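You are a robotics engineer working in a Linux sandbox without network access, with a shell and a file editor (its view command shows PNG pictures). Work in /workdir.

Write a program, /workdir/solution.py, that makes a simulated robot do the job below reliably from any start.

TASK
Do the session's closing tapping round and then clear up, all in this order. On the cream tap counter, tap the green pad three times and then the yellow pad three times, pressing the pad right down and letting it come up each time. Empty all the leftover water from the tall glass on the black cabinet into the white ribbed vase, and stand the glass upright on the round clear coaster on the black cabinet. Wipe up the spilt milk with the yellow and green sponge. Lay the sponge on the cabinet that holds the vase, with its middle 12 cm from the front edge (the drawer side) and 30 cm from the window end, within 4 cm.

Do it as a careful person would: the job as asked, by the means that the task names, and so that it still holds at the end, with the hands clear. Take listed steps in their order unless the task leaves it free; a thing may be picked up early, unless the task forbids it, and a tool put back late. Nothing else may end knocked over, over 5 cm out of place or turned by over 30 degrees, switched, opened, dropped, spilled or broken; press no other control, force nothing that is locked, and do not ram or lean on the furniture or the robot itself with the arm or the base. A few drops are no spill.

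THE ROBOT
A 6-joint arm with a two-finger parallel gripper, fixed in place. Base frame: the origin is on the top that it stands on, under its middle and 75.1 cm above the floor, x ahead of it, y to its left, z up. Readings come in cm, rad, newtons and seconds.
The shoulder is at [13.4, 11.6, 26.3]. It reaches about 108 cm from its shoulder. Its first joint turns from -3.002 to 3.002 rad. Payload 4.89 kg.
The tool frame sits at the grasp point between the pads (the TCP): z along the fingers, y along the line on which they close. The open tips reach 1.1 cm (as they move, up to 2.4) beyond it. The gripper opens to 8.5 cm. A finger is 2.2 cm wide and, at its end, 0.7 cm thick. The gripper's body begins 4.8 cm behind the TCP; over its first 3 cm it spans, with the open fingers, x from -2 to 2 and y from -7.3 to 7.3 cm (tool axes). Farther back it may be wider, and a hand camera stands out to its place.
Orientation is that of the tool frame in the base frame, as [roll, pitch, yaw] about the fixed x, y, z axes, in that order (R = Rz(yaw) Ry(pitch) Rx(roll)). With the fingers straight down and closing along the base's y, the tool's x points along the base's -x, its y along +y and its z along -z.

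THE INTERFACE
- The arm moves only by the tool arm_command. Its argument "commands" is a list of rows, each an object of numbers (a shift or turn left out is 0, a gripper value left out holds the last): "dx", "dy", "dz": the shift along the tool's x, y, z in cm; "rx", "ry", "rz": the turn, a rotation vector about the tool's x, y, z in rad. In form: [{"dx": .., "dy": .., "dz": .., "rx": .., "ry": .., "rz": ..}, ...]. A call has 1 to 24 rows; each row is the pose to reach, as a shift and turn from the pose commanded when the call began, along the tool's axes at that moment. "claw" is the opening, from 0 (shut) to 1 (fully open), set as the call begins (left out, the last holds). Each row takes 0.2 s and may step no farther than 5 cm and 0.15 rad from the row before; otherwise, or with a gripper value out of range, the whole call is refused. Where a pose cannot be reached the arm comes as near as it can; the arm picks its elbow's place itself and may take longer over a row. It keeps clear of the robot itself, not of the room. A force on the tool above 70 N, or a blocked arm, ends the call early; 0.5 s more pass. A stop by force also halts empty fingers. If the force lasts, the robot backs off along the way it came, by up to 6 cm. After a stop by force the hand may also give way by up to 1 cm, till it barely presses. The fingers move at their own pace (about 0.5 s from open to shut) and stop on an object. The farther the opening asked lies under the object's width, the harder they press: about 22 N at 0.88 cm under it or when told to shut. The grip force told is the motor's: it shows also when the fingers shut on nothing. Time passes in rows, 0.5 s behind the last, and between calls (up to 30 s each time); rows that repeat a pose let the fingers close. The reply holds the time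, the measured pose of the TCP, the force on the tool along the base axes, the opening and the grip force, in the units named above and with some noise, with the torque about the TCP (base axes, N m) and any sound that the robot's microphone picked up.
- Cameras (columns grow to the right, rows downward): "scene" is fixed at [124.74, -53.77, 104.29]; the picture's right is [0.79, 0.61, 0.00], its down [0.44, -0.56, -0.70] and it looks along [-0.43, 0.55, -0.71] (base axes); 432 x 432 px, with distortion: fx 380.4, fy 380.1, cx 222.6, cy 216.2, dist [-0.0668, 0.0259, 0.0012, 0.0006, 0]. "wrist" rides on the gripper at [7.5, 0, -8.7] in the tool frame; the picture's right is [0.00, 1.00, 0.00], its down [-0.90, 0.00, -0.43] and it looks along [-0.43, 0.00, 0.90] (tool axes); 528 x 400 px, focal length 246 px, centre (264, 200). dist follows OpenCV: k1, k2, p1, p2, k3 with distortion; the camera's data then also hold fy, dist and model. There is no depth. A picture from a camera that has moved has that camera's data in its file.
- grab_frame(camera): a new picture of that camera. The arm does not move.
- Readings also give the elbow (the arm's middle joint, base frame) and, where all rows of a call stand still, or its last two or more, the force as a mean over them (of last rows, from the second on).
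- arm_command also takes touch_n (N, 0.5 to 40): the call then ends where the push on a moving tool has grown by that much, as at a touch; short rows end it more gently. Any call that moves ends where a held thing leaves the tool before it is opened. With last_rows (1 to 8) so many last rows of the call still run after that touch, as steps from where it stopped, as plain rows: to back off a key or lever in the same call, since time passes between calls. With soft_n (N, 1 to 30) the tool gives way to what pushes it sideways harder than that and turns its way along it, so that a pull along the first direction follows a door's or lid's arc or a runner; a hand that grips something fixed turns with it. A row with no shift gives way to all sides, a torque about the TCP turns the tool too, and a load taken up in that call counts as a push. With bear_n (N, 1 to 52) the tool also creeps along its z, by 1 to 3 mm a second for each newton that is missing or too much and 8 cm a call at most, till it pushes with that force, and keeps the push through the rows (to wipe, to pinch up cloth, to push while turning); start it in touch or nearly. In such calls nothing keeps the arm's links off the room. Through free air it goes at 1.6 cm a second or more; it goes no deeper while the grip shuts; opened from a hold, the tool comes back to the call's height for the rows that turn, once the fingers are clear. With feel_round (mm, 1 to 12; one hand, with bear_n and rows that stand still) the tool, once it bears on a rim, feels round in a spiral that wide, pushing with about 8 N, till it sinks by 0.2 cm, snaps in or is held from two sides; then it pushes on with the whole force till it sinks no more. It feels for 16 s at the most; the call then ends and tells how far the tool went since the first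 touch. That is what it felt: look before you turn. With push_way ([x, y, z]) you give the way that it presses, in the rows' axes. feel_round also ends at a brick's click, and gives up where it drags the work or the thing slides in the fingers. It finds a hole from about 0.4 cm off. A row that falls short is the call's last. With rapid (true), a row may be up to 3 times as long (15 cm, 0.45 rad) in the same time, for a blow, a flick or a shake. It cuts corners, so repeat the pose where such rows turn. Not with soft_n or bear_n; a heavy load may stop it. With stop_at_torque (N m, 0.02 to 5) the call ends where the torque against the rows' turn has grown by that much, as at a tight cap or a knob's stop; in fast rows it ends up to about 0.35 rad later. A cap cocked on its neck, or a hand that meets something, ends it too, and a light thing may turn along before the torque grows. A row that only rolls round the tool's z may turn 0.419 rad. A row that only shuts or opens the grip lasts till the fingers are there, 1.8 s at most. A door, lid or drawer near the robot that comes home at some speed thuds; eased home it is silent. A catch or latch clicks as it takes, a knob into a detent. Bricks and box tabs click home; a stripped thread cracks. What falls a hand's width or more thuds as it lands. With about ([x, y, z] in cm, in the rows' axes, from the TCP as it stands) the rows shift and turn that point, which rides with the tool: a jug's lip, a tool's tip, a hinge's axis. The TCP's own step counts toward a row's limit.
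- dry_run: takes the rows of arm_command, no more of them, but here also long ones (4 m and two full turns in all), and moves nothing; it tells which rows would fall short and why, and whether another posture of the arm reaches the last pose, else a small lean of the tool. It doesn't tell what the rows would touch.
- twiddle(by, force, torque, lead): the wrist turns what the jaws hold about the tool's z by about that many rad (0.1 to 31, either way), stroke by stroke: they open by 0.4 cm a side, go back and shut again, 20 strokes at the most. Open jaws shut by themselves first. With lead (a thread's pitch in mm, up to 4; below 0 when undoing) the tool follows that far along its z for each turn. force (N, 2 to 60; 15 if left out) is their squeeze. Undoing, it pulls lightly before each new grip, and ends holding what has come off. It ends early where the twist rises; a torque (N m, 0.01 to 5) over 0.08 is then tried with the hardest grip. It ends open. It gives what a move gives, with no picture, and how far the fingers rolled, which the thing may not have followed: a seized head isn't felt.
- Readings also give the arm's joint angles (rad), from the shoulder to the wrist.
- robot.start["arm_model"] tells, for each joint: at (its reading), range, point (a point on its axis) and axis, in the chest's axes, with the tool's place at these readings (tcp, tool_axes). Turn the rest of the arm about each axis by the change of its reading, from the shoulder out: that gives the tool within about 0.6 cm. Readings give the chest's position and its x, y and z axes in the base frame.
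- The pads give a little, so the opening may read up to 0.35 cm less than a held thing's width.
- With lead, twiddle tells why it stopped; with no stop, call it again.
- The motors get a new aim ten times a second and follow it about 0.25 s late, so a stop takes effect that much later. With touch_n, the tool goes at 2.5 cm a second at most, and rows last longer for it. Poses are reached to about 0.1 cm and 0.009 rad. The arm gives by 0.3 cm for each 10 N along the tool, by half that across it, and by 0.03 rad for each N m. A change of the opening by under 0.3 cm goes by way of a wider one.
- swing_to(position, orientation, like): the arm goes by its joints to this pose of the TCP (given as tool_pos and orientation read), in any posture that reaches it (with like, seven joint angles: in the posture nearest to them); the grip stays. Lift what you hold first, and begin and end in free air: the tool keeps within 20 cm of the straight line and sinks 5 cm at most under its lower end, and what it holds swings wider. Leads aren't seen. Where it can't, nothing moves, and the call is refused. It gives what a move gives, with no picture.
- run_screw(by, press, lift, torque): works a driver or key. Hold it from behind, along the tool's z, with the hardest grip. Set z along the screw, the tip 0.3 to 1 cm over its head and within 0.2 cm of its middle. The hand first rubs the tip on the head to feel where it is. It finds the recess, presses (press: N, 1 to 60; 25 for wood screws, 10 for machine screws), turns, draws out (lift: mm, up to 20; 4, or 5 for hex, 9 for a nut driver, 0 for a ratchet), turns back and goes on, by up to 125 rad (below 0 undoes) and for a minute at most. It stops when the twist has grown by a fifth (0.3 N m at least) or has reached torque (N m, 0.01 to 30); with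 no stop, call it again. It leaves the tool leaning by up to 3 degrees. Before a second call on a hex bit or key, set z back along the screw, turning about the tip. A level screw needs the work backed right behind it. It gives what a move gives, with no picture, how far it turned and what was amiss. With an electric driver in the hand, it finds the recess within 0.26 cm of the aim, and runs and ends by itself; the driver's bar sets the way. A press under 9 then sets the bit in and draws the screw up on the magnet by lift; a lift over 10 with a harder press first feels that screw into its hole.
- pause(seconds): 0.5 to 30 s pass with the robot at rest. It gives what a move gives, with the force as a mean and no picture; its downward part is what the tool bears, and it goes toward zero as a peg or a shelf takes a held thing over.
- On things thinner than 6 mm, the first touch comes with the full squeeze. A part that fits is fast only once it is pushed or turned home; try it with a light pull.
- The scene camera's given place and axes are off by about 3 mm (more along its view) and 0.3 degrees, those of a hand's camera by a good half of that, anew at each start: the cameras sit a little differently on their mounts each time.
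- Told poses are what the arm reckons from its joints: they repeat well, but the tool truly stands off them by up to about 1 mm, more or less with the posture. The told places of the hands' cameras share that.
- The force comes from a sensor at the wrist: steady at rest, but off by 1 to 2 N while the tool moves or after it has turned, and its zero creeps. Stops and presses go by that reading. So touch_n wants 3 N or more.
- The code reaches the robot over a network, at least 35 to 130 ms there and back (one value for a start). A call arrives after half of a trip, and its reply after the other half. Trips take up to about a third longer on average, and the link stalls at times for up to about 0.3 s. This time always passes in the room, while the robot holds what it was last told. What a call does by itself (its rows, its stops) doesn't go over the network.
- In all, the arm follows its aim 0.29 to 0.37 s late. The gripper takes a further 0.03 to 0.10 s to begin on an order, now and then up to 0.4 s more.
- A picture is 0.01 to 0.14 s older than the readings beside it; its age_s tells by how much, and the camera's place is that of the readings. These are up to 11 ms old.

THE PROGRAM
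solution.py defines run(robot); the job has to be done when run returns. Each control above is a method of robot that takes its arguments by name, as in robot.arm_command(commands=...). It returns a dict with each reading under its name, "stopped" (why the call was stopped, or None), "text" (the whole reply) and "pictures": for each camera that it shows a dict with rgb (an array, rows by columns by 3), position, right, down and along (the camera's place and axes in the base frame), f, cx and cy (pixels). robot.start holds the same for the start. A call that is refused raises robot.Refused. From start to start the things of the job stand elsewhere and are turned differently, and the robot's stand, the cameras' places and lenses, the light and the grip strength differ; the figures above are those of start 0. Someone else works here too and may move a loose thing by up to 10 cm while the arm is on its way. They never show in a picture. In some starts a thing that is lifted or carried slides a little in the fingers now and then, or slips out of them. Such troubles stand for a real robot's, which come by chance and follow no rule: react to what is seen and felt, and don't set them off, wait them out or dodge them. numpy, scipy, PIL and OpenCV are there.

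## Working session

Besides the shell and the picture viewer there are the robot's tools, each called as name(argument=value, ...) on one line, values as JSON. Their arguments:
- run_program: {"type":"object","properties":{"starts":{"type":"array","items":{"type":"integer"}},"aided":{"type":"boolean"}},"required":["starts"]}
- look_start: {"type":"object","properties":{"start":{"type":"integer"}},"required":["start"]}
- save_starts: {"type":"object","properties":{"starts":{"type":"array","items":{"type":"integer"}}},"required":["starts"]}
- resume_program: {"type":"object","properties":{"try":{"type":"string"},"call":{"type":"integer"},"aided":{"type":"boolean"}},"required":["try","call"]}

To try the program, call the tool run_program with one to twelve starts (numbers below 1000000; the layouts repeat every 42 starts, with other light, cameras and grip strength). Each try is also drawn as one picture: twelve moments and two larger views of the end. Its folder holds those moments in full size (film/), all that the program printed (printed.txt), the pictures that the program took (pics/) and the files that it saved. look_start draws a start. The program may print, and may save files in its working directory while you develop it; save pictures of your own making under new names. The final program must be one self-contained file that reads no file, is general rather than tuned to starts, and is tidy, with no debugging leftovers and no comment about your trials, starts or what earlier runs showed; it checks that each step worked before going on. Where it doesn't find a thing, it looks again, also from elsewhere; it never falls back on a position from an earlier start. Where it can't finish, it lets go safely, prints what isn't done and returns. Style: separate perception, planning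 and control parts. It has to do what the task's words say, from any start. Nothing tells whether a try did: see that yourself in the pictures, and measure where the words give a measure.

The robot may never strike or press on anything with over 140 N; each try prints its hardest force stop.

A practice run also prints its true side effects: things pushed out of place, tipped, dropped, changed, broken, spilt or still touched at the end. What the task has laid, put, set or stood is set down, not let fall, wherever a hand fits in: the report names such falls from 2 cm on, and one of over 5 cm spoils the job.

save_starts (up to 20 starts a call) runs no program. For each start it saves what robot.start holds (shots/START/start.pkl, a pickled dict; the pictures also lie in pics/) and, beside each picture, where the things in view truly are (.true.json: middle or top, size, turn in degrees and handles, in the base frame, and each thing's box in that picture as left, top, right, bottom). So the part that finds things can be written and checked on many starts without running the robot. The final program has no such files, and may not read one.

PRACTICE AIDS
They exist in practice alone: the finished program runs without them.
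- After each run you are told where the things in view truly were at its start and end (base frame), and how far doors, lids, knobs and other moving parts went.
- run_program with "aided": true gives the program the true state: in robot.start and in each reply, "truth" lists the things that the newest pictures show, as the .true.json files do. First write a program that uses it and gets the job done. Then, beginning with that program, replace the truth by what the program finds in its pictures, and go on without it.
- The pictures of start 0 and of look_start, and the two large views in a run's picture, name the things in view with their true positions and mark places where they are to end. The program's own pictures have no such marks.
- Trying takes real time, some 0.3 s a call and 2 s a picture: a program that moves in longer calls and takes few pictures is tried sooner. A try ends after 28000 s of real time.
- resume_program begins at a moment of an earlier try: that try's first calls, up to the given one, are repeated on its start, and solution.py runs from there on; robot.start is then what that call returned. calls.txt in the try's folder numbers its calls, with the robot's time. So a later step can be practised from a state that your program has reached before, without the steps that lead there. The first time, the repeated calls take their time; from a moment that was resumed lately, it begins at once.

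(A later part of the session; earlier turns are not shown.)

```bash
cd /workdir && cat src/p3_control.py src/p4_job.py
```

```text
# ======================================================================================
# Control
# ======================================================================================

class Arm:
    """Sends poses to the robot as rows and keeps its latest readings."""

    MAX_ROWS = 24
    # Paces, as the most cm and rad in a row.
    FAST, CARRY, RUB, CAREFUL = (4.6, 0.11), (2.6, 0.07), (1.5, 0.04), (1.2, 0.05)

    def __init__(self, robot):
        self.robot, self.clicks = robot, 0
        self.read(robot.start)

    def read(self, reply):
        self.pose = shift(reply["tool_pos"])
        self.pose[:3, :3] = Rotation.from_euler("xyz", reply["orientation"]).as_matrix()
        self.force = np.array(reply["force"])
        self.gap, self.squeeze = reply["finger_gap"], reply["grip_force"]
        self.stopped = reply["stopped"]
        self.clicks += "click" in str(reply.get("heard"))

    def send(self, poses, **options):
        """One call through these poses. Tells whether it ran to its end."""
        steps = np.c_[placed(inverse(self.pose), origin(poses)), turn_between(self.pose, poses)]
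        rows = [dict(zip(("dx", "dy", "dz", "rx", "ry", "rz"), map(float, step))) for step in steps]
        self.read(self.robot.arm_command(commands=rows, **options))
        return not self.stopped

    def follow(self, poses, pace, **options):
        """Go from here along the poses, easing in and out of every call."""
        poses = np.concatenate([self.pose[None], poses])
        rows = np.maximum(norm(np.diff(origin(poses), axis=0)) / pace[0],
                          norm(turn_between(poses[:-1], poses[1:])) / pace[1])
        progress = np.r_[0.0, np.cumsum(rows + 1e-6)]
        ease = 3
        calls = int(np.ceil(progress[-1] / (self.MAX_ROWS - ease - 1)))
        for begin, end in itertools.pairwise(np.linspace(0, progress[-1], calls + 1)):
            speed = np.convolve(np.ones(int(np.ceil(end - begin))), np.ones(ease))
            places = np.interp(begin + (end - begin) * np.cumsum(speed) / speed.sum(), progress, range(len(poses)))
            index = np.minimum(places.astype(int), len(poses) - 2)
            if not self.send(np.array([blend(poses[i], poses[i + 1], at - i) for i, at in zip(index, places)]),
                             **options):
                raise Setback(self.stopped)

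    def travel(self, legs, pace):
        for leg in legs:
            self.follow(leg[1:], pace)

    def move(self, goal, pace=CARRY, **options):
        self.follow(goal[None], pace, **options)

    def move_by(self, offset, pace=CARRY):
        self.move(shift(offset) @ self.pose, pace)

    def feel(self, offset, force, step):
        """Go by the offset, `step` cm a row, till the push has grown by `force`. Tells whether it did."""
        goal = shift(offset) @ self.pose
        count = int(np.ceil(norm(offset) / step))
        poses = blend(self.pose, goal, np.arange(1, count + 1) / count)
        return not all(self.send(poses[i:i + self.MAX_ROWS], touch_n=force) for i in range(0, count, self.MAX_ROWS))

    def bearing_down(self, force):
        return {"bear_n": force, "push_way": (self.pose[:3, :3].T @ -Z).tolist()}

    def press(self, force):
        """Creep down till the tool pushes with this force, and stay there a moment."""
        if not self.send(self.pose[None].repeat(12, 0), **self.bearing_down(force)):
            raise Setback(self.stopped)

    def rub(self, poses, force):
        """Go along the poses, at whatever height keeps this push downward."""
        level = shift((self.pose[2, 3] - poses[:, 2, 3])[:, None] * Z) @ poses
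        self.follow(level, self.RUB, **self.bearing_down(force))

    def claw(self, opening):
        self.read(self.robot.arm_command(commands=[{}] * 5, claw=opening))

    def rest(self, seconds):
        self.read(self.robot.pause(seconds=seconds))

    def weight(self):
        """What the tool bears, as a mean at rest."""
        self.rest(1.5)
        return -self.force[2]

    def picture(self, camera):
        return self.robot.grab_frame(camera=camera)["pictures"][camera]


# ======================================================================================
# The job
# ======================================================================================

@dataclass
class Held:
    """What the hand holds. `grip` is the tool's pose in its frame, `home` where it was taken from,
    and `bias` its true pose in the frame in which the hand's camera shows it."""
    name: str
    grip: np.ndarray
    home: np.ndarray
    bias: np.ndarray = None


class Job:
    """The steps. Each checks its result and can be begun anew after a setback."""

    ATTEMPTS = 5
    # Spots in the cabinet's frame with the distance, elevation and azimuth from which to look at them.
    SURVEY = (([-72, 32, 0], 48, 1.25, 1.3), ([-50, 32, 0], 48, 1.2, 1.4), ([-26, 16, 0], 50, 1.25, 1.0))
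    SECOND_SURVEY = (([-35, 30, 0], 42, 0.9, 1.2), ([-58, 36, 0], 38, 0.9, 1.0), ([-76, 30, 0], 38, 1.0, 0.9),
                     ([-55, 12, 0], 45, 1.4, 1.6))

    def __init__(self, robot):
        self.robot, self.arm, self.layout = robot, Arm(robot), Layout()
        self.sight, self.planner = Sight(self.layout), Planner(Kinematics(robot.start), self.layout)
        self.held, self.view = None, None
        self.taps, self.poured = {"green": 0, "yellow": 0}, False

    def run(self):
        steps = [("look over the cabinet", self.survey),
                 ("tap the green pad three times", lambda: self.tap("green")),
                 ("tap the yellow pad three times", lambda: self.tap("yellow")),
                 ("empty the glass into the vase", self.empty_glass),
                 ("stand the glass on the coaster", self.stand_glass),
                 ("wipe up the milk", self.wipe),
                 ("lay the sponge in its place", self.lay_sponge)]
        for index, (_, step) in enumerate(steps):
            try:
                self.attempt(step)
            except (Setback, Unfinished, self.robot.Refused) as reason:
                self.let_go()
                print(f"Stopped: {reason}. Not done: {'; '.join(words for words, _ in steps[index:])}.")
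                return
        print("The job is done.")

    def attempt(self, step):
        for _ in range(self.ATTEMPTS - 1):
            try:
                return step()
            except Setback:
                self.recover()
        step()

    # ---- looking ----

    def prepared(self, camera, data):
        """A picture without the robot, and without a sponge that it holds."""
        picture = Picture(data)
        hidden = [] if camera == "wrist" else self.planner.robot_bodies(self.arm.pose)
        if self.held and (camera == "scene" or self.held.name == "sponge"):
            hidden.append(body(self.held.name, self.held_pose(), 1.0))
        return (picture.without_fingers(self.arm.gap) if camera == "wrist" else picture).without(hidden)

    def picture(self, camera):
        return self.prepared(camera, self.arm.picture(camera))

    def look(self):
        """Take a picture from the hand, and measure in it how a held glass lies in the fingers."""
        data = self.arm.picture("wrist")
        self.view = self.prepared("wrist", data)
        if self.held and self.held.name == "glass":
            held = self.held
            seen = self.sight.slipped_glass(Picture(data), self.held_pose() @ inverse(held.bias), held.grip[2, 3])
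            if seen is not None:
                held.grip = inverse(seen @ held.bias) @ self.arm.pose
        return self.view

    def tour(self, stations):
        """Pictures by both cameras from each of the stations that the arm can reach."""
        pictures = []
        for spot, distance, elevation, azimuth in stations:
            if self.view_from(placed(self.layout.cabinet, spot), distance, elevation, azimuth):
                pictures += [self.look(), self.picture("scene")]
        return pictures

    def view_from(self, target, distance, elevation, azimuth, off_axis=(0.0, 0.25)):
        """Go where the hand's camera shows the target; tells whether there is such a place."""
        azimuth = azimuth + yaw_of(self.layout.cabinet)
        if self.held and self.held.name == "glass":
            pose = self.planner.upright_viewpoint(target, distance, azimuth, self.held.grip)
        else:
            pose = self.planner.viewpoint(target, distance, elevation, azimuth, self.load(), off_axis)
            pose = None if pose is None else pose @ inverse(self.grip())
        if pose is not None:
            self.go(pose)
        return pose is not None

    def missing(self):
        names = [name for name in ("vase", "counter", "sponge", "glass", "milk", "coaster")
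                 if name not in self.layout.things and not (self.held and self.held.name == name)]
        return [name for name in names if name != "milk" or self.layout.milk is None]

    def take_in(self, pictures, names):
        for name in names:
            if name == "milk":
                self.sight.find_milk(pictures)
            else:
                self.sight.find(name, pictures)

    def survey(self):
        """Find the cabinet from where the arm stands, then everything on it from above."""
        if self.layout.cabinet is None:
            pictures = [self.picture("scene"), self.look()]
            self.take_in(pictures, ("vase", "counter", "sponge"))
            self.sight.find_cabinet(pictures[0])
            if self.layout.cabinet is not None:
                self.sight.measure_cabinet(pictures)
            if self.layout.cabinet is None:
                self.arm.move(shift(3 * Z) @ self.arm.pose @ turn(2, 0.5))
                raise Setback("the cabinet was not found")
        pictures = self.tour(self.SURVEY)
        self.sight.measure_cabinet(pictures)
        if self.layout.cabinet is None:
            raise Setback("the cabinet's edges were not found")
        self.take_in(pictures, ("vase", "counter", "sponge", "glass", "milk", "coaster"))
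        if self.missing():
            self.take_in(self.tour(self.SECOND_SURVEY) + pictures, self.missing())
        self.layout.surveyed = "glass" in self.layout.things and "vase" in self.layout.things

    def need(self, *names):
        """Search afresh, from several sides, for those of these things whose place is unknown."""
        pictures = []
        for stations in (self.SURVEY, self.SECOND_SURVEY):
            if set(names) & set(self.missing()):
                pictures += self.tour(stations)
                self.take_in(pictures, self.missing())
        for name in set(names) & set(self.missing()):
            raise Unfinished(f"the {name} was not found")
        self.layout.surveyed = not {"glass", "vase"} & set(self.missing())

    def seek(self, name):
        """Look for a thing round its last place from other sides, and failing that everywhere."""
        for distance, elevation, azimuth in ((36, 1.0, 1.4), (34, 0.9, 0.8)):
            if (self.view_from(self.planner.place_of(name), distance, elevation, azimuth)
                    and self.sight.track(name, self.look())):
                return
        del self.layout.things[name]
        self.layout.surveyed = name not in ("glass", "vase")
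        self.need(name)

    # ---- moving ----

    def grip(self):
        return self.held.grip if self.held else np.eye(4)

    def held_pose(self):
        return self.arm.pose @ inverse(self.grip())

    def load(self):
        return carried(self.held.name, self.held.grip) if self.held else None

    def still_held(self):
        return self.arm.gap > 5.5 if self.held.name == "glass" else self.arm.squeeze > 3.0

    def check_hold(self):
        if self.held and not self.still_held():
            raise Setback(f"the {self.held.name} slipped out of the fingers")

    def go(self, goal):
        """Bring the held thing, or else the tool, to a pose by a clear way."""
        if apart(self.held_pose(), goal)[0] < 0.1 and apart(self.held_pose(), goal)[1] < 0.02:
            return
        if self.held and self.held.name == "glass":
            self.arm.travel(self.planner.upright_way(self.held_pose(), goal, self.grip(), self.load()), Arm.CARRY)
        else:
            self.arm.travel(self.planner.free_way(self.arm.pose, goal @ self.grip(), self.load()), Arm.FAST)
        self.check_hold()

    def follow(self, poses, pace=Arm.CAREFUL, **options):
        self.arm.follow(poses @ self.grip(), pace, **options)
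        self.check_hold()

    def approach(self, name, plan, stops):
        """Go along the way that plan() gives to a thing, as far as the last of the stops, and look at each.
        Small errors are made good; after a larger change the way is planned anew. Returns the way."""
        for _ in range(self.ATTEMPTS):
            self.need(name)
            self.sight.notice_moves(self.picture("scene"))
            way, grip = plan(), self.grip()
            self.go(way[0])
            for before, stop in itertools.pairwise([0] + stops):
                if stop:
                    self.follow(way[before:stop + 1])
                last = self.layout.things[name]
                seen = self.sight.track(name, self.look())
                changes = np.array([apart(last, self.layout.things[name]), apart(grip, self.grip())])
                if not seen or (changes > (1.5, 0.15)).any():
                    break
                way = self.layout.things[name] @ inverse(last) @ way
            else:
                return way
            if stop:
                self.follow(way[stop::-1])
            if not seen:
                self.seek(name)
        raise Unfinished(f"the {name} could not be approached")

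    def lower(self, depth, force=3.0):
        """Lower what is held till it rests on something."""
        if not self.arm.feel(-depth * Z, force, 0.12):
            raise Setback(f"the {self.held.name} did not come to rest")
        self.check_hold()

    def release(self):
        """Open the hand; the thing is then taken to stand where it was held."""
        pose = self.held_pose()
        height = COASTER_FLOOR if self.held.name == "glass" and self.over_coaster(origin(pose), 4.0) else 0.0
        self.layout.things[self.held.name] = stance(flat(origin(pose)) + height * Z, yaw_of(pose))
        self.held = None
        self.arm.claw(1.0)

    def over_coaster(self, point, within):
        return "coaster" in self.layout.things and norm(flat(point - self.planner.place_of("coaster"))) < within

    def draw_back(self):
        """Take the empty hand straight back and then up, as far as there is room."""
        for offset in (-6 * self.arm.pose[:3, 2], 6 * Z):
            if self.planner.margin(shift(offset) @ self.arm.pose, None, tuple(self.layout.things), True) > 0:
                self.arm.move_by(offset, Arm.CAREFUL)

    def recover(self):
        """After a setback: note a thing that was lost, and get clear to begin anew."""
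        if self.layout.cabinet is None:
            return
        if self.held and self.still_held():
            if self.planner.margin(shift(2 * Z) @ self.arm.pose, self.load(), low=True) > 0:
                self.arm.move_by(2 * Z, Arm.CAREFUL)
            return
        lost = self.held.name if self.held else None
        if lost:
            self.release()
        self.draw_back()
        if lost:
            self.seek(lost)

    def let_go(self):
        """Put down what is held, without letting it fall, and take the hand away."""
        try:
            self.recover()
            if self.held and self.held.name == "glass":
                way = self.planner.glass_way(origin(self.held.home), self.grip())
                self.go(way[0])
                self.set_glass_down(way)
            elif self.held:
                self.set_sponge_down(*self.planner.sponge_rest(self.grip()))
        except (Setback, Unfinished, self.robot.Refused) as reason:
            print(f"The hand could not be cleared: {reason}.")

    # ---- the tapping round ----

    def tap(self, colour):
        self.need("counter")
        self.arm.claw(0.0)
        while self.taps[colour] < TAPS:
            above, near = self.approach("counter", lambda: self.planner.tap_way(colour), [0])
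            before, clicks = self.sight.needle(self.view), self.arm.clicks
            self.follow(np.array([above, near]), Arm.CARRY)
            try:
                self.arm.press(11.0)
            finally:
                self.arm.move(above)
                after = self.sight.needle(self.look())
                advanced = None not in (before, after) and wrap(before - after) > DIAL_STEP / 2
                counted = advanced or self.arm.clicks > clicks
                self.taps[colour] += counted
            if not counted:
                raise Setback(f"a tap on the {colour} pad was not counted")

    # ---- the glass ----

    def take_glass(self):
        if self.held:
            return
        self.need("glass", "vase", "coaster")
        self.arm.claw(1.0)
        way = self.approach("glass", lambda: self.planner.glass_grip(not self.poured), [0, 1])
        self.follow(way[1:])
        self.arm.claw(0.0)
        standing = stance(self.planner.place_of("glass"), bearing(self.arm.pose[:3, 2]))
        seen = self.sight.gripped_glass(Picture(self.arm.picture("wrist")), standing)
        if seen is None or abs(self.arm.gap - 2 * GLASS_RADIUS) > 0.6:
            self.arm.claw(1.0)
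            raise Setback("the fingers did not close on the glass")
        depth, between = placed(inverse(standing), [origin(seen), origin(self.arm.pose)])
        glass = standing @ shift(depth * X + between * Y)
        home = self.layout.things.pop("glass")
        self.held = Held("glass", inverse(glass) @ self.arm.pose, home, inverse(seen) @ glass)
        self.follow(shift([1.2 * Z]) @ glass)
        self.look()
        if self.held_pose()[2, 3] < glass[2, 3] + 0.2:
            self.release()
            raise Setback("the glass did not come up with the hand")

    def empty_glass(self):
        self.take_glass()
        way = self.approach("vase", self.plan_pour, [0, 50])
        self.follow(way[50:51])
        full = self.arm.weight()
        for pause in (3.0, 5.0):
            try:
                if not self.arm.send(way[55::5] @ self.grip()):
                    raise Setback(self.arm.stopped)
                self.arm.rest(pause)
                self.look()
                upended = self.held_pose()[2, 2] < np.cos(np.radians(102))
            finally:
                reached = np.argmax(way[:, :3, 2] @ self.held_pose()[:3, 2])
                self.follow(way[max(reached, 50):49:-1], (2.0, 0.08))
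            if upended and full - self.arm.weight() > 1.5:
                break
        self.follow(way[50::-1], (2.0, 0.08))
        if not upended:
            raise Setback("the glass was not tipped far enough")
        self.poured = True

    def plan_pour(self):
        return self.planner.pour_way(self.grip())

    def set_glass_down(self, way):
        """From the start of the way: bring the glass over its place, lower it, let go and draw back."""
        self.follow(way)
        self.lower(way[-1][2, 3] + 1.0)
        standing, grip = stance(origin(self.held_pose()), yaw_of(way[-1])), self.grip()
        self.release()
        self.follow(standing @ shift(REACH_IN[-2::-1]) @ grip)

    def plan_standing(self):
        return self.planner.glass_way(self.planner.place_of("coaster"), self.grip())

    def stand_glass(self):
        self.take_glass()
        way = self.approach("coaster", self.plan_standing, [0, 1])
        self.set_glass_down(way[1:])
        if not self.sight.track("glass", self.look()):
            self.seek("glass")
        self.sight.track("coaster", self.view)
        if not self.over_coaster(self.planner.place_of("glass"), 1.5):
            raise Setback("the glass does not stand in the middle of the coaster")

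    # ---- the sponge ----

    def take_sponge(self):
        if self.held:
            return

        def plan():
            nonlocal grip
            way, grip = self.planner.sponge_grip()
            return way

        grip = None
        self.arm.claw(1.0)
        above, pick = self.approach("sponge", plan, [0])
        self.arm.move(above)
        if self.arm.feel(origin(pick) - origin(above), 5.0, 0.5) and apart(self.arm.pose, pick)[0] > 1.0:
            raise Setback("the fingers met something above the sponge")
        self.arm.claw(0.42)
        self.held = Held("sponge", grip, self.layout.things.pop("sponge"))
        self.arm.move(above)
        self.check_hold()

    def touch_down(self, pose):
        self.go(shift(4.5 * Z) @ pose)
        self.follow(shift([1.8 * Z]) @ pose, Arm.CARRY)
        self.lower(3.5)

    def wipe(self):
        self.need("milk")
        self.take_sponge()
        if abs(self.grip()[0, 3]) > 1.5:
            self.set_sponge_down(*self.planner.sponge_stopover(self.grip()))
            self.take_sponge()
        self.sight.notice_moves(self.picture("scene"))
        lanes = self.planner.strokes(self.grip())
        self.touch_down(lanes[0, 0])
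        for lane in lanes:
            self.arm.rub(lane @ self.grip(), 5.0)
            self.check_hold()
        self.arm.move_by(5 * Z)
        for distance, elevation, beside in ((32, 1.3, 0.55), (32, 1.3, -0.55), (40, 1.0, 0.55)):
            if self.view_from(self.layout.milk.mean(0), distance, elevation, 1.4, (beside, 0.25)):
                left = self.sight.milk_left(self.look())
                if left is not None and left > 1.5:
                    raise Setback("some milk is left")
                if left is not None:
                    return
        raise Setback("the wiped place could not be seen")

    def set_sponge_down(self, pose, margin):
        self.planner.require(margin, "lay the sponge down")
        self.touch_down(pose)
        self.release()
        self.arm.move_by(7 * Z)

    def lay_sponge(self):
        self.take_sponge()
        self.sight.notice_moves(self.picture("scene"))
        self.set_sponge_down(*self.planner.sponge_rest(self.grip()))
        self.seek("sponge")
        if norm(self.planner.place_of("sponge") - placed(self.layout.cabinet, SPONGE_GOAL)) > 2.6:
            raise Setback("the sponge lies beside its place")


def run(robot):
    Job(robot).run()
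```

```bash
cd /workdir && cat src/p1_see.py
```

```text
# ======================================================================================
# Perception
# ======================================================================================

class Picture:
    """A camera's picture as maps to match against, and the part of it that the robot leaves free."""

    def __init__(self, data):
        self.eye = np.array(data["position"])
        self.axes = np.array([data["right"], data["down"], data["along"]], np.float32)
        self.focus = np.array([data["f"], data.get("fy", data["f"])], np.float32)
        self.centre = np.array([data["cx"], data["cy"]], np.float32)
        self.distortion = data.get("dist")
        red, green, blue = np.moveaxis(np.log(data["rgb"].astype(np.float32) + 10), -1, 0)
        light = (red + green + blue) / 3
        self.maps = {("light", 0): light, ("edge", 0): self.edge_map(light), ("green", 0): green - red,
                     ("red", 0): red - green, ("yellow", 0): (red + green) / 2 - blue}
        self.free = np.zeros(light.shape, np.uint8)
        self.free[2:-2, 2:-2] = 1

    @staticmethod
    def edge_map(light):
        """Doubled direction of the slope, of length near 1 on any line that stands out of the grain."""
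        smooth = cv2.GaussianBlur(light, (0, 0), 0.8)
        slope = cv2.Sobel(smooth, -1, 1, 0) + 1j * cv2.Sobel(smooth, -1, 0, 1)
        doubled = slope ** 2 / (np.abs(slope) ** 2 + (2.0 * np.median(np.abs(slope))) ** 2)
        return np.dstack([doubled.real, doubled.imag]).astype(np.float32)

    def project(self, points):
        """Pixels (column, row) of points in the base frame; what is out of the lens's field lies far off."""
        local = (points - self.eye).astype(np.float32) @ self.axes.T
        depth = np.maximum(local[..., 2], 1e-3)
        x, y = local[..., 0] / depth, local[..., 1] / depth
        if self.distortion is not None:
            k1, k2, p1, p2, k3 = map(float, self.distortion)
            square = np.minimum(x * x + y * y, 1.5)
            gain = 1 + square * (k1 + square * (k2 + square * k3))
            x, y = (x * gain + 2 * p1 * x * y + p2 * (square + 2 * x * x),
                    y * gain + 2 * p2 * x * y + p1 * (square + 2 * y * y))
        return np.clip(np.stack([x, y], -1) * self.focus + self.centre, -5000, 5000)

    def read(self, name, pixels, blur=0.0):
        """A map at these pixels (a two-dimensional array of them), blurred by about so many pixels."""
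        level = 0 if blur < 0.5 else 2 ** (round(2 * np.log2(blur)) / 2)
        if (name, level) not in self.maps:
            self.maps[name, level] = cv2.GaussianBlur(self.maps[name, 0], (0, 0), level)
        return cv2.remap(self.maps[name, level], pixels, None, cv2.INTER_LINEAR, borderMode=cv2.BORDER_REPLICATE)

    def shows(self, pixels):
        return cv2.remap(self.free, pixels, None, cv2.INTER_NEAREST)

    def without(self, bodies):
        """The picture with these bodies, each a cloud of points, blanked out."""
        picture = copy.copy(self)
        picture.free = self.free.copy()
        for body in bodies:
            ahead = body[(body - self.eye) @ self.axes[2] > 1.0]
            if len(ahead) > 2:
                cv2.fillConvexPoly(picture.free, cv2.convexHull(self.project(ahead).astype(np.int32)), 0)
        return picture

    def without_fingers(self, gap):
        """The hand camera's picture with the fingers and the palm blanked out."""
        rows, columns = np.indices(self.free.shape)
        aside, down = np.abs(columns - self.centre[0]) / self.focus[0], (rows - self.centre[1]) / self.focus[1]
        between, beside = (aside < 0.038 * gap) & (down < 0.64), (aside > 0.25 + 0.05 * gap) & (down < 0.33)
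        picture = copy.copy(self)
        picture.free = self.free & ((down < 0.12) | between | beside)
        return picture


@dataclass
class Probes:
    """Pairs of points on a thing. In the map "edge" a line should run from a to b;
    in any other map a should exceed b by `contrast`."""
    name: str
    a: np.ndarray
    b: np.ndarray
    weight: float = 1.0
    contrast: float = 1.0

    def match(self, picture, poses, blur):
        """For each pose, the agreement (up to `weight`) and how much of that weight was in view."""
        a, b = picture.project(placed(poses, self.a)), picture.project(placed(poses, self.b))
        shown = picture.shows(a) & picture.shows(b)
        if self.name == "edge":
            (x, y), slope = np.moveaxis(b - a, -1, 0), picture.read("edge", (a + b) / 2, blur)
            agreement = ((y * y - x * x) * slope[..., 0] - 2 * x * y * slope[..., 1]) / (x * x + y * y + 1e-6)
        else:
            step = picture.read(self.name, a, blur) - picture.read(self.name, b, blur)
            agreement = np.clip(step / self.contrast, -1, 1)
        return self.weight * np.array([(agreement * shown).mean(-1), shown.mean(-1)])


def lines(points, weight=1.0):
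    return Probes("edge", points[..., :-1, :], points[..., 1:, :], weight)


def circle(radius, height, count=32):
    return ring(radius, height, count)[np.arange(count + 1) % count]


def rectangle(half, height, count=6):
    corners = np.c_[np.array([[1, 1], [-1, 1], [-1, -1], [1, -1], [1, 1]]) * half, np.full(5, height)]
    sides = [np.linspace(a, b, count, endpoint=False) for a, b in itertools.pairwise(corners)]
    return np.vstack(sides + [corners[:1]])


# Each template gives the probes of a thing for a camera at `eye` in the thing's own frame.

def counter_template(eye):
    pads = [Probes(name, np.r_[place, 0] + ring(1.3, PAD_TOP, 6), np.r_[place, 0] + ring(2.9, 4.2, 6), 0.22, contrast)
            for (name, place), contrast in zip(PAD_PLACES.items(), (0.3, 0.6, 0.55))]
    return pads + [lines(rectangle(COUNTER_HALF - 0.3, COUNTER_TOP), 0.34)]


def needle_template(eye):
    needle = np.linspace([0.9, 0, 3.9], [2.3, 0, 3.9], 6)
    return [Probes("red", needle, needle + side * Y, 0.3, 0.6) for side in (-0.5, 0.5)] + [
        Probes("yellow", ring(0.3, 4.0, 8), ring(0.8, 4.0, 8), 0.4, 0.7)]


def sponge_template(eye):
    inside, outside = (rectangle(SPONGE_HALF + more, SPONGE_HEIGHT, 4)[1:] for more in (-0.6, 0.6))
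    return [Probes("green", inside, outside, 0.75, 0.35), lines(rectangle(SPONGE_HALF, SPONGE_HEIGHT, 4), 0.25)]


def vase_template(eye):
    return [lines(circle(VASE_MOUTH, VASE_HEIGHT), 0.4),
            Probes("light", ring(VASE_MOUTH + 0.5, VASE_HEIGHT, 24), ring(VASE_MOUTH - 0.8, VASE_HEIGHT, 24), 0.6, 0.6)]


def glass_sides(eye, lowest, weight):
    graze = np.arccos(np.minimum(GLASS_RADIUS / norm(eye[..., :2]), 1))
    heights = np.linspace(lowest, GLASS_HEIGHT - 0.7, 11)[:, None] * Z
    return [lines(GLASS_RADIUS * heading(bearing(eye) + side * graze)[..., None, :] + heights, weight / 2)
            for side in (-1, 1)]


def glass_template(eye):
    return [lines(circle((GLASS_RADIUS + GLASS_BORE) / 2, GLASS_HEIGHT), 0.56)] + glass_sides(eye, 2.5, 0.44)


def held_glass_template(eye):
    """From so near, the rim shows as a band with two borders."""
    rim = [lines(circle(radius, GLASS_HEIGHT, 48), 0.4) for radius in (GLASS_BORE, GLASS_RADIUS)]
    return rim + glass_sides(eye, 7.0, 0.2)


def coaster_template(eye):
    return [lines(circle(COASTER_RADIUS, 0.6), 0.65),
            Probes("light", ring(COASTER_RADIUS - 0.6, 0.6, 24), ring(COASTER_RADIUS + 0.8, 0.6, 24), 0.35, 0.15)]


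def cabinet_corner_template(eye):
    """The dark top against the lighter wall behind it and the window beside it."""
    back = np.linspace([-4, CABINET_DEPTH, 0], [-CABINET_LENGTH, CABINET_DEPTH, 0], 12)
    end = np.linspace([0, 2, 0], [0, CABINET_DEPTH - 4, 0], 8)
    return [Probes("light", edge + 3 * outward, edge - depth * outward, 0.25, 0.8)
            for edge, outward in ((back, Y), (end, X)) for depth in (4, 12)]


def cabinet_template(eye):
    """The front and back edges, and the outline of the rounded window end."""
    lean = np.arctan2(-eye[..., :1], eye[..., 2:])
    brow = CABINET_ROUNDING * ((np.cos(lean) - 1) * X + (np.sin(lean) - 1) * Z)
    end = brow[..., None, :] + np.linspace(1, CABINET_DEPTH - 4, 17)[:, None] * Y
    along = np.linspace(-6, 6 - CABINET_LENGTH, 25)[:, None] * X
    return [lines(along, 0.4), lines(along + CABINET_DEPTH * Y, 0.2), lines(end, 0.2),
            Probes("light", end + 0.8 * X, end - 0.8 * X, 0.2, 0.5)]


def match(template, pictures, poses, grain):
    """How much speaks for each pose, the agreement of what is in view (up to 1), and how much that is.
    Details finer than `grain` cm are blurred away."""
    total = np.zeros((2, len(poses)))
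    for picture in pictures:
        offset = picture.eye - origin(poses)
        eye = (offset[:, None] @ poses[:, :3, :3])[:, 0]
        blur = max(0.7, 0.6 * grain * picture.focus[0] / np.median(norm(offset)))
        total += sum(probes.match(picture, poses, blur) for probes in template(eye))
    return total[0] / np.sqrt(total[1] + 0.2), total[0] / (total[1] + 0.05), total[1]


@dataclass
class Fit:
    pose: np.ndarray
    support: float
    agreement: float
    shown: float


def fit(template, pictures, pose_of, axes, grain, keep=4, rounds=3):
    """The pose that suits the pictures best. `axes` hold the values to try for each argument of
    `pose_of`; the best few places on that grid are then refined."""
    values = np.array(grid(*axes)).T
    support = np.concatenate([match(template, pictures, pose_of(*part.T), grain)[0]
                              for part in np.array_split(values, len(values) // 6000 + 1)])
    field = support.reshape([len(axis) for axis in axes])
    peaks = np.flatnonzero(field == ndimage.maximum_filter(field, 3))
    best = values[peaks[np.argsort(-support[peaks])[:keep]]]
    steps = np.array(grid(*[[-2, -1, 0, 1, 2] if len(axes) < 4 else [-1, 0, 1]] * len(axes))).T
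    steps = steps * [axis[1] - axis[0] for axis in axes]
    for scale in 0.5 ** np.arange(1, rounds + 1):
        values = best[:, None] + scale * steps
        found = np.array(match(template, pictures, pose_of(*values.reshape(-1, len(axes)).T), scale * grain))
        found = found.reshape(3, len(best), -1)
        index = np.arange(len(best)), found[0].argmax(1)
        best, scores = values[index], found[:, index[0], index[1]]
    winner = scores[0].argmax()
    return Fit(pose_of(*best[winner]), *scores[:, winner])


def sliding(frame, about=np.zeros(3)):
    """`pose_of` for something upright that is shifted from this frame and turned about a point of it."""
    return lambda x, y, yaw=0.0: frame @ stance(about + np.stack([x, y, 0 * x], -1), yaw) @ shift(-about)


def body(name, pose, more=0.6):
    """A cloud of points round a thing."""
    if name in BOXES:
        half, top = BOXES[name]
        return placed(pose, np.vstack([rectangle(half + more, height, 1) for height in (-1.0, top)]))
    return placed(pose, np.vstack([ring(radius + more, height, 16) for radius, height in OUTLINES[name]]))


@dataclass
class Kind:
    """How a thing is searched for: on what grid (cm), how far turned, and the support that proves it."""
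    template: object
    grain: float
    turns: float
    proof: float


KINDS = {"vase": Kind(vase_template, 1.0, 0.0, 0.55), "counter": Kind(counter_template, 2.0, np.pi, 0.52),
         "sponge": Kind(sponge_template, 1.5, np.pi / 2, 0.55), "glass": Kind(glass_template, 0.6, 0.0, 0.48),
         "coaster": Kind(coaster_template, 0.6, 0.0, 0.48)}


class Sight:
    """Finds the things in pictures and keeps the layout up to date."""

    MOVED_AT_MOST = 13.0
    CELL = 0.4

    def __init__(self, layout):
        self.layout = layout

    def uncluttered(self, pictures, sought=None):
        """The pictures with all known things blanked out that could hide or mimic the sought one."""
        bodies = [body(name, pose) for name, pose in self.layout.things.items() if name not in (sought, "coaster")]
        if sought == "coaster" and self.layout.milk is not None:
            bodies.append((self.layout.milk[:, None] + ring(0.8, 0.0, 6)).reshape(-1, 3))
        return [picture.without(bodies) for picture in pictures]

    def search(self, name, pictures, frame, reach):
        kind = KINDS[name]
        axes = [span(side, kind.grain) for side in reach] + ([span(kind.turns, 0.3)] if kind.turns else [])
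        return fit(kind.template, self.uncluttered(pictures, name), sliding(frame), axes, kind.grain, 8, 4)

    def find(self, name, pictures):
        """Look for a thing anywhere on the cabinet, or ahead of the robot while that is unknown."""
        if self.layout.cabinet is None:
            found = self.search(name, pictures, shift(70 * X), (60, 100))
        else:
            found = self.search(name, pictures, self.layout.cabinet @ shift(CABINET_MIDDLE), (43, 24))
        if found.support > KINDS[name].proof * max(1.0, found.shown) ** 0.25:
            self.layout.things[name] = found.pose

    def track(self, name, picture):
        """Measure a thing from near by. Tells whether it was seen; less proof will do where it was expected."""
        last = self.layout.things[name]
        found = self.search(name, [picture], last, [self.MOVED_AT_MOST] * 2)
        seen = found.support > KINDS[name].proof * (0.7 if apart(found.pose, last)[0] < 1.5 else 1.0)
        if seen:
            self.layout.things[name] = found.pose
        return seen

    def notice_moves(self, picture):
        """Update those things that a picture from afar plainly shows in a new place."""
        for name, last in list(self.layout.things.items()):
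            here = self.search(name, [picture], last, (1.5, 1.5))
            if here.shown > 0.6 and here.agreement < 0.6 * KINDS[name].proof:
                there = self.search(name, [picture], last, [self.MOVED_AT_MOST] * 2)
                if there.support > KINDS[name].proof:
                    self.layout.things[name] = there.pose

    # ---- the cabinet ----

    def find_cabinet(self, scene):
        """Place the cabinet roughly by its far corner."""
        found = fit(cabinet_corner_template, self.uncluttered([scene]),
                    lambda yaw, x, y: turn(2, yaw) @ shift(x[..., None] * X + y[..., None] * Y),
                    [span(1.5, 0.05), np.arange(80.0, 170.0, 3.0), np.arange(-50.0, 10.0, 3.0)], 3.0, 6, 2)
        if found.agreement > 0.7:
            self.layout.cabinet = found.pose

    def measure_cabinet(self, pictures):
        found = fit(cabinet_template, self.uncluttered(pictures), sliding(self.layout.cabinet, CABINET_MIDDLE),
                    [span(6, 1), span(5, 1), span(0.12, 0.015)], 1.0)
        self.layout.cabinet = found.pose if found.agreement > 0.35 else None

    # ---- the counter's dial ----

    def needle(self, picture):
        """The needle's direction on the counter, or None where it can't be read."""
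        dial = self.layout.things["counter"] @ shift(DIAL_PLACE)
        found = fit(needle_template, [picture], sliding(dial), [span(0.8, 0.2)] * 2 + [span(np.pi, 0.1)], 0.2)
        return yaw_of(inverse(dial) @ found.pose) if found.support > 0.5 else None

    # ---- the glass in the hand ----

    @staticmethod
    def gripped_glass(picture, expected):
        """The pose that the glass seems to have while it still stands between the fingers, or None."""
        found = fit(held_glass_template, [picture], lambda x, y, z: expected @ shift(np.stack([x, y, z], -1)),
                    [span(1.5, 0.25), span(0.75, 0.25), span(1.0, 0.25)], 0.25, 4, 4)
        return found.pose if found.support > 0.35 else None

    @staticmethod
    def slipped_glass(picture, expected, height):
        """The same after it may have slid or tipped between the pads, which hold it at this height."""
        def pose_of(x, z, tip):
            return expected @ shift(height * Z) @ turn(1, tip) @ shift(x[..., None] * X + (z - height)[..., None] * Z)

        found = fit(held_glass_template, [picture], pose_of,
                    [span(0.75, 0.25), span(3.5, 0.25), span(0.3, 0.04)], 0.25, 4, 4)
        return found.pose if found.support > 0.35 else None

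    # ---- the milk ----

    def whiteness(self, pictures):
        """Cells of the cabinet's top, and how much lighter than their surroundings most views show them."""
        x, y = np.meshgrid(np.arange(6 - CABINET_LENGTH, -6, self.CELL), np.arange(2, CABINET_DEPTH - 2, self.CELL))
        cells = placed(self.layout.cabinet, np.stack([x, y, 0 * x], -1))
        window, layers = int(15 / self.CELL), []
        for picture in self.uncluttered(pictures):
            pixels = picture.project(cells)
            light = np.ma.masked_where(picture.shows(pixels) == 0, picture.read("light", pixels, 1.0))
            if light.count():
                ground = ndimage.grey_opening(light.filled(light.max()), window)
                layers.append(light - np.maximum(ground, np.ma.median(light)))
        return cells, np.ma.median(np.ma.array(layers), 0) if layers else np.ma.masked_all(x.shape)

    @staticmethod
    def border(patch):
        return ndimage.binary_dilation(patch, iterations=5) & ~ndimage.binary_dilation(patch, iterations=2)

    def find_milk(self, pictures):
        """The spill is the light patch that stands out most sharply from its border."""
        cells, white = self.whiteness(pictures)
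        labels, count = ndimage.label(ndimage.binary_opening(white.filled(0) > 0.45, iterations=2))
        sharpest = 0.4
        for patch in (labels == label for label in range(1, count + 1)):
            step = np.median(white.filled(0)[patch]) - np.percentile(white.filled(0.6)[self.border(patch)], 70)
            if patch.sum() * self.CELL ** 2 > 8 and step > sharpest:
                sharpest, self.layout.milk = step, cells[patch]

    def milk_left(self, picture):
        """The area (cm2) of the spill that still looks milky, or None where it isn't in view."""
        cells, white = self.whiteness([picture])
        patch = KDTree(self.layout.milk).query(cells)[0] < self.CELL
        if white[patch].count() < 0.9 * patch.sum() or white[self.border(patch)].count() < 20:
            return None
        clean = np.percentile(white[self.border(patch)].compressed(), 80)
        return np.sum(white[patch].compressed() > clean + 0.15) * self.CELL ** 2
```

```bash
cd /workdir && cat exp/wrap.py; cat dev.py; cat exp/study4.py; cat exp/study5.py; cat runs/019_start57/calls.txt | head -40
```

```text
# ---------------- development wrapper (logs only; the job never reads the truth) ----------------
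import pickle,sys,time
LOG=[]
def run(robot):
    T={};S={'rel':None,'clock':0,'J':None}
    NM={'vase':'ribbed vase','glass':'tall glass','coaster':'glass coaster','sponge':'sponge','counter':'yellow tapping pad'}
    def step():
        f=sys._getframe(2);o=[]
        while f:
            n=f.f_code.co_name
            if n in('survey','tap','take_glass','empty_glass','stand_glass','take_sponge','wipe','lay_sponge','seek','need','recover','let_go','approach'): o.append(n)
            f=f.f_back
        return '/'.join(o[::-1])
    def upd(rep,A):
        J=S['J'];held=NM[J.held.name] if J and J.held else None;S['clock']=rep.get('clock',S['clock'])
        if not held: S['rel']=None
        for t in rep.get('truth',[]):
            n=t['name']
            if n in T and n in NM.values():
                if n==held:
                    rel=placed(inverse(A.pose),t['centre'])
                    if S['rel'] is not None and norm(rel-S['rel'])>(0.55 if n!='sponge' else 1.1): print('  SLID',n,step(),S['clock'],S['rel'].round(1),'->',rel.round(1),'tcp',origin(A.pose).round(0),'gap',A.gap,t.get('tilt',''))
                    S['rel']=rel
                elif norm(np.array(t['centre'])-T[n]['centre'])>0.9: print('  MOVED',n,step(),S['clock'],T[n]['centre'],'->',t['centre'],'tcp',origin(A.pose).round(0))
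            T[n]=t
    rd,pc,rec,trk,ml,ap=Arm.read,Arm.picture,Job.recover,Sight.track,Sight.milk_left,Sight.notice_moves
    def read(A,rep):
        rd(A,rep);upd(rep,A)
        if rep['stopped'] and 'as much as was asked' not in rep['stopped']: print('  STOP',step(),rep['clock'],rep['stopped'][:150])
        if rep.get('heard') and rep['heard']!='click': print('  HEARD',rep['heard'],step(),rep['clock'])
        for k in rep:
            if 'leant' in k: print('  LEANT',k,step(),rep['clock'])
        if any('out of reach' in k for k in rep): print('  REACH',step(),rep['clock'])
    def picture(A,cam):
        rep=robot.grab_frame(camera=cam);upd(rep,A);J=S['J']
        LOG.append(dict(tag=step(),name=cam,cam=rep['pictures'][cam],truth=dict(T),pose=A.pose.copy(),gap=A.gap,layout=copy.deepcopy(J.layout.__dict__),held=copy.deepcopy(J.held.__dict__) if J.held else None,clock=S['clock']))
        return rep['pictures'][cam]
    def recover(J):
        print('  SETBACK',step(),S['clock'],repr(sys.exc_info()[1])[:150],'log',len(LOG));rec(J)
    def off(name,pose):
        if NM[name] not in T: return 0
        return float(norm(flat(placed(pose,[0,-4,0] if name=='counter' else [0,0,0])-T[NM[name]]['centre'])))
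    def track(s,name,p):
        last=s.layout.things[name];ok=trk(s,name,p);e=off(name,s.layout.things[name]);d=apart(last,s.layout.things[name])[0]
        if not ok or e>0.8 or d>1.5: print('  TRACK',name,step(),'seen',ok,'err %.1f jump %.1f'%(e,d),'log',len(LOG)-1)
        return ok
    def notice(s,p):
        old=dict(s.layout.things);ap(s,p)
        for n in old:
            if old[n] is not s.layout.things[n]: print('  NOTICED',n,step(),'err %.1f'%off(n,s.layout.things[n]),'log',len(LOG)-1)
    def milk_left(s,p):
        r=ml(s,p)
        if r is None or r>0.3: print('  milk left',r,'log',len(LOG)-1)
        return r
    Arm.read,Arm.picture,Job.recover,Sight.track,Sight.milk_left,Sight.notice_moves=read,picture,recover,track,milk_left,notice
    J=S['J']=Job(robot);sv=J.survey
    def survey():
        sv();c=T.get('right cabinet top')
        if c:
            e=inverse(stance(c['top'],np.radians(c['yaw']))@shift([46,-26,0]))@J.layout.cabinet
            print('survey: cab',origin(e)[:2].round(1),'%.1f'%np.degrees(yaw_of(e)),*['%s %.1f'%(n,off(n,p)) for n,p in J.layout.things.items()],'milk',None if J.layout.milk is None else (placed(inverse(J.layout.cabinet),J.layout.milk.mean(0))[:2].round(0).tolist(),round(len(J.layout.milk)*.16)),'pics',len(LOG))
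    J.survey=survey
    try: J.run()
    finally:
        pickle.dump(LOG,open('log.pkl','wb'))
        if 'tall glass' in T and 'right cabinet top' in T:
            c=T['right cabinet top'];print('end: glass-coaster',(np.array(T['tall glass']['centre'])-T['glass coaster']['centre'])[:2].round(1),'tilt',T['tall glass']['tilt'],'sponge',placed(inverse(stance(c['top'],np.radians(c['yaw']))@shift([46,-26,0])),T['sponge']['centre']).round(1),'cpu %.0f'%time.process_time())
import numpy as np,truth,geo,logs,cv2,time
exec(''.join(open(f'/workdir/src/{f}').read() for f in ('p0_head.py','p1_see.py','p2_plan.py','p3_control.py','p4_job.py')))
def true_cab(i):
    c,R=geo.cab(i);return stance(c,np.arctan2(R[1,0],R[0,0]))@shift([46,-25.7,0])
def true_poses(T):
    g=lambda n:flat(np.array(T[n]['centre']));o={}
    if 'yellow tapping pad' in T: o['counter']=stance(g('yellow tapping pad'),bearing(g('yellow tapping pad')-g('green tapping pad')))@shift([0,4,0])
    for n,k in (('vase','ribbed vase'),('glass','tall glass'),('coaster','glass coaster')):
        if k in T: o[n]=shift(g(k))
    if 'sponge' in T:
        k=np.array(T['sponge']['corners'])[:,:2];o['sponge']=stance(g('sponge'),bearing(max([k[1]-k[0],k[2]-k[1]],key=np.linalg.norm)))
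    return o
BALL=unit(np.array([p for p in itertools.product((-1.,0,1),repeat=3) if any(p)]))
def arm_bodies(K,pose):
    j=K.solve(pose)[0];out=[]
    for c,r in K.spheres(j)+[(placed(pose,np.vstack([HAND,FINGERTIPS])[:,:3]),np.vstack([HAND,FINGERTIPS])[:,3])]:
        out+=[a+(b+0.8)*BALL for a,b in zip(c,r)]
    return out
def pic(l,K):
    p=Picture(l['cam'])
    return p.without_fingers(l['gap']) if l['name']=='wrist' else p.without(arm_bodies(K,l['pose']))
def start_pics(i):
    s=truth.start(i);K=Kinematics(s);pose=shift(s['tool_pos']);pose[:3,:3]=Rotation.from_euler('xyz',s['orientation']).as_matrix()
    return [pic(dict(cam=s['pictures'][n],name=n,gap=8.5,pose=pose),K) for n in('scene','wrist')]
def err(pose,true,period=2*np.pi):
    d=inverse(true)@pose;return np.r_[origin(d)[:2],np.degrees(wrap(yaw_of(d),period))].round(1)
from dev import *
import sys
from multiprocessing import Pool
def world(i):
    T=truth.load(i);lay=Layout(true_cab(i),true_poses(T),None,True)
    lay.milk=placed(lay.cabinet,np.array([-46,11.5,0])+np.vstack([ring(4.2,0,12),ring(2,0,6)]))
    return lay,Planner(Kinematics(truth.start(i)),lay)
def one(i):
    lay,P=world(i);o='%2d'%i;C=inverse(lay.cabinet)
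    try:
        way=P.glass_grip(True);grip=inverse(stance(origin(lay.things['glass']),bearing(way[-1][:3,2])))@way[-1]
        o+=' h %.1f'%grip[2,3];lay.things.pop('glass')
        w,m=P.pour(grip);o+=' pour %.1f way %.0f'%(m,np.degrees(bearing((C@w[90])[:3,2])))
        lip=placed(w[90],[0,0,GLASS_HEIGHT])-GLASS_RADIUS*Z;o+=' lip %s'%(lip-origin(lay.things['vase'])).round(1)
        P.glass_way(origin(lay.things['coaster']),grip)
        lay.things['glass']=lay.things['coaster']
        way,g=P.sponge_grip();rel=inverse(lay.things['sponge'])@way[-1]
        o+=' | sponge along %.1f pitch %.0f cam %s skew %.0f side %.0f'%(g[0,3],np.degrees(np.arcsin(-g[2,2])),'top' if g[0,0]>0 else 'under',np.degrees(wrap(bearing(rel[:3,1]) -np.pi/2,np.pi)),np.degrees(np.arcsin(rel[2,1])))
    except Setback as e: o+=' FAIL '+str(e)
    return o
if __name__=='__main__':
    with Pool(4) as p: print('\n'.join(p.map(one,range(42))))
from dev import *
from exp.study4 import world
for i in range(42):
    lay,P=world(i);lay.things['glass']=lay.things['coaster']
    flip, along, skew, side, pitch, roll = grid([0, np.pi], [0, -1.2, -2.4], np.radians([0,-5,5, -10, 10,-15,15, -20, 20]), np.radians([0, -8, 8, -15, 15]),np.radians([90, 78, 68, 58, 48, 40,33]), [0, np.pi])
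    picks = lay.things["sponge"] @ turn(2, flip) @ shift(along[:, None] * X + 2.8 * Z) @ turn(2, skew) @ turn(0, side) @ pointing(0.0, pitch, roll)
    m=P.path_margin(shift(np.array([6.0, 0.0])[:, None, None] * Z) @ picks, None, ("sponge",), True)
    ok=m>0.3
    f=lambda s:'%.0f'%np.degrees(np.abs(skew[s]).min()) if s.any() else '--'
    sp=lay.things['sponge'];d=origin(sp)-P.arm.shoulder
    print(i,'r %.0f rel yaw %.0f'%(norm(d[:2]),np.degrees(wrap(yaw_of(sp)-bearing(d),np.pi))),'min skew: centre,level',f(ok&(along==0)&(side==0)),'centre',f(ok&(along==0)),'-1.2',f(ok&(along>-2)),'any',f(ok))
1 0.1 s grab_frame
2 0.2 s grab_frame
3 7.5 s arm_command
4 7.6 s grab_frame
5 7.7 s grab_frame
6 10.8 s arm_command
7 10.9 s grab_frame
8 11.0 s grab_frame
9 13.3 s arm_command
10 15.0 s arm_command
11 15.2 s grab_frame
12 15.3 s grab_frame
13 20.2 s arm_command
14 20.3 s grab_frame
15 25.9 s arm_command
16 26.0 s grab_frame
17 27.6 s arm_command
18 30.8 s arm_command
19 32.6 s arm_command
20 32.7 s grab_frame
21 32.9 s grab_frame
22 34.4 s arm_command
23 34.5 s grab_frame
24 36.2 s arm_command
25 39.4 s arm_command
26 41.1 s arm_command
27 41.2 s grab_frame
28 41.4 s grab_frame
29 41.6 s grab_frame
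30 43.3 s arm_command
31 46.5 s arm_command
32 48.3 s arm_command
33 48.4 s grab_frame
34 50.2 s arm_command
35 50.3 s grab_frame
36 52.0 s arm_command
37 52.1 s grab_frame
38 53.8 s arm_command
39 57.0 s arm_command
40 58.8 s arm_command
```

```bash
cd /workdir && cat > solution.py <<'EOF'
import numpy as np
def run(robot):
    r=robot.start
    z0=r['tool_pos'][2]
    print('start',r['tool_pos'],r['force'],r['finger_gap'])
    def go(rows,**k):
        global r
        r=robot.arm_command(commands=rows,**k)
        pads=[(t['name'],t.get('centre'),t.get('top')) for t in r.get('truth',[]) if 'green tapping' in t['name']]
        print(k,len(rows),r['clock'],r['tool_pos'],r['force'],r['stopped'],r.get('heard'),pads)
        return r
    r=go([{}]*12,bear_n=11)
    print(r['text'])
    r=go([{}]*6,bear_n=11)
    r=go([{}]*6,bear_n=11)
    r=go([{}]*6,bear_n=15)
    r=go([{}]*6,bear_n=20)
    r=go([{'dz':-1},{'dz':-2},{'dz':-3}])
EOF
cat runs/019_start57/printed.txt | tail -30; ls runs/019_start57
```

```text
survey: cab [-0.5 -0.3] 0.1 vase 1.2 counter 0.7 sponge 0.7 glass 0.2 coaster 0.2 milk ([-46.0, 12.0], 48) pics 8
  TRACK coaster stand_glass seen False err 0.1 jump 0.0 log 38
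  milk left 0.4800000000000001 log 42
The job is done.
end: glass-coaster [ 0.7 -0.4] tilt 0 sponge [-30.7  11.6   1.6] cpu 16
calls.txt
film
film.png
log.pkl
pics
printed.txt
solution.py
```

resume_program(try="019_start57", call=17, aided=true)

```text
start 57: the program ran to its end; ended at 40 s after 6 calls; force stops 0; side effects: sponge was laid on the spill, not wiped over it; picture: runs/031_start57/film.png
truly, at the start (base frame, cm): green tapping pad middle [41.9, -4.0, 4.1], slid to -0.0 (shut 0.0, open 0.6); yellow tapping pad middle [48.9, -4.0, 4.2], slid to -0.0 (shut 0.0, open 0.6); tall glass middle [82.9, 27.9, 7.9], turned 33.0 degrees; ribbed vase middle [100.4, 17.9, 13.6], turned 0.0 degrees; glass coaster middle [58.6, 22.9, 0.5], turned -118.0 degrees; sponge middle [98.7, -0.8, 1.6]; right cabinet top top [82.9, 13.0, 0.0], turned 0.0 degrees
truly, at the end (base frame, cm): green tapping pad middle [41.9, -4.0, 4.1], slid to -0.0 (shut 0.0, open 0.6); yellow tapping pad middle [48.9, -4.0, 4.2], slid to -0.0 (shut 0.0, open 0.6); tall glass middle [82.9, 27.9, 7.9], turned 33.0 degrees; ribbed vase middle [100.4, 17.9, 13.6], turned 0.0 degrees; glass coaster middle [58.6, 22.9, 0.5], turned -118.0 degrees; sponge middle [98.7, -0.8, 1.6]; right cabinet top top [82.9, 13.0, 0.0], turned 0.0 degrees; counter pointer middle [44.3, 2.7, 3.7], turned to 12.8 degrees (shut 0.0, open 243.0); tap counter middle [49.0, 0.0, 1.7], turned 0.0 degrees; red tapping pad middle [55.9, -4.0, 4.2], slid to -0.0 (shut 0.0, open 0.6); zero button middle [54.2, 2.8, 4.2], slid to -0.0 (shut 0.0, open 0.6)
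truly, parts that move: green tapping pad slides from 0 (shut) to 6 (open) mm: -0 at the start, -0 to 6 on the way, -0 at the end; yellow tapping pad slides from 0 (shut) to 6 (open) mm: -0 at the start, -0 to -0 on the way, -0 at the end; zero button slides from 0 (shut) to 6 (open) mm: -0 at the start, -0 to -0 on the way, -0 at the end; red tapping pad slides from 0 (shut) to 6 (open) mm: -0 at the start, -0 to -0 on the way, -0 at the end; counter pointer turns from 0 (shut) to 243 (open) degrees: 0 at the start, 0 to 12.8 on the way, 12.8 at the end
start [41.87, -4.07, 7.83] [-0.7, -0.4, 4.2] 0.0
{'bear_n': 11} 12 30.8 [41.9, -4.1, 6.67] [-0.2, -0.3, 5.9] None click [('green tapping pad', [41.9, -4.0, 3.6], None)]
clock: 30.8
tool_pos: [41.9, -4.1, 6.67]
orientation: [-3.138, 0.005, 1.573]
force: [-0.2, -0.3, 5.9]
mean force: [-0.41, -0.49, 4.74]
wrist_torque: [0.13, 0.0, 0.05]
finger_gap: 0.0
grip_force: 25.5
joint angles: [-0.489, 0.237, 0.0, 2.548, 2.784, 1.578, 1.08]
elbow: [15.11, -4.11, 67.6]
joints allow a turn about the tool's z of: [1.92, -4.014]
chest position: [0.01, 0.0, 26.31]
chest axes: [[1.0, 0.0, 0.0], [0.0, 1.0, 0.0], [0.0, 0.0, 1.0]]
heard: click
{'bear_n': 11} 6 32.8 [41.91, -4.09, 6.5] [-1.1, 0.1, 10.1] None None [('green tapping pad', [41.9, -4.0, 3.5], None)]
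{'bear_n': 11} 6 34.8 [41.91, -4.09, 6.5] [-1.2, 0.4, 10.5] None None [('green tapping pad', [41.9, -4.0, 3.5], None)]
{'bear_n': 15} 6 36.8 [41.91, -4.09, 6.49] [-2.3, 0.9, 16.7] None None [('green tapping pad', [41.9, -4.0, 3.5], None)]
{'bear_n': 20} 6 38.8 [41.91, -4.09, 6.48] [-3.0, 1.2, 19.9] None None [('green tapping pad', [41.9, -4.0, 3.5], None)]
{} 3 40.1 [41.82, -4.04, 9.01] [-0.5, -0.6, 4.1] None None [('green tapping pad', [41.9, -4.0, 4.1], None)]
```

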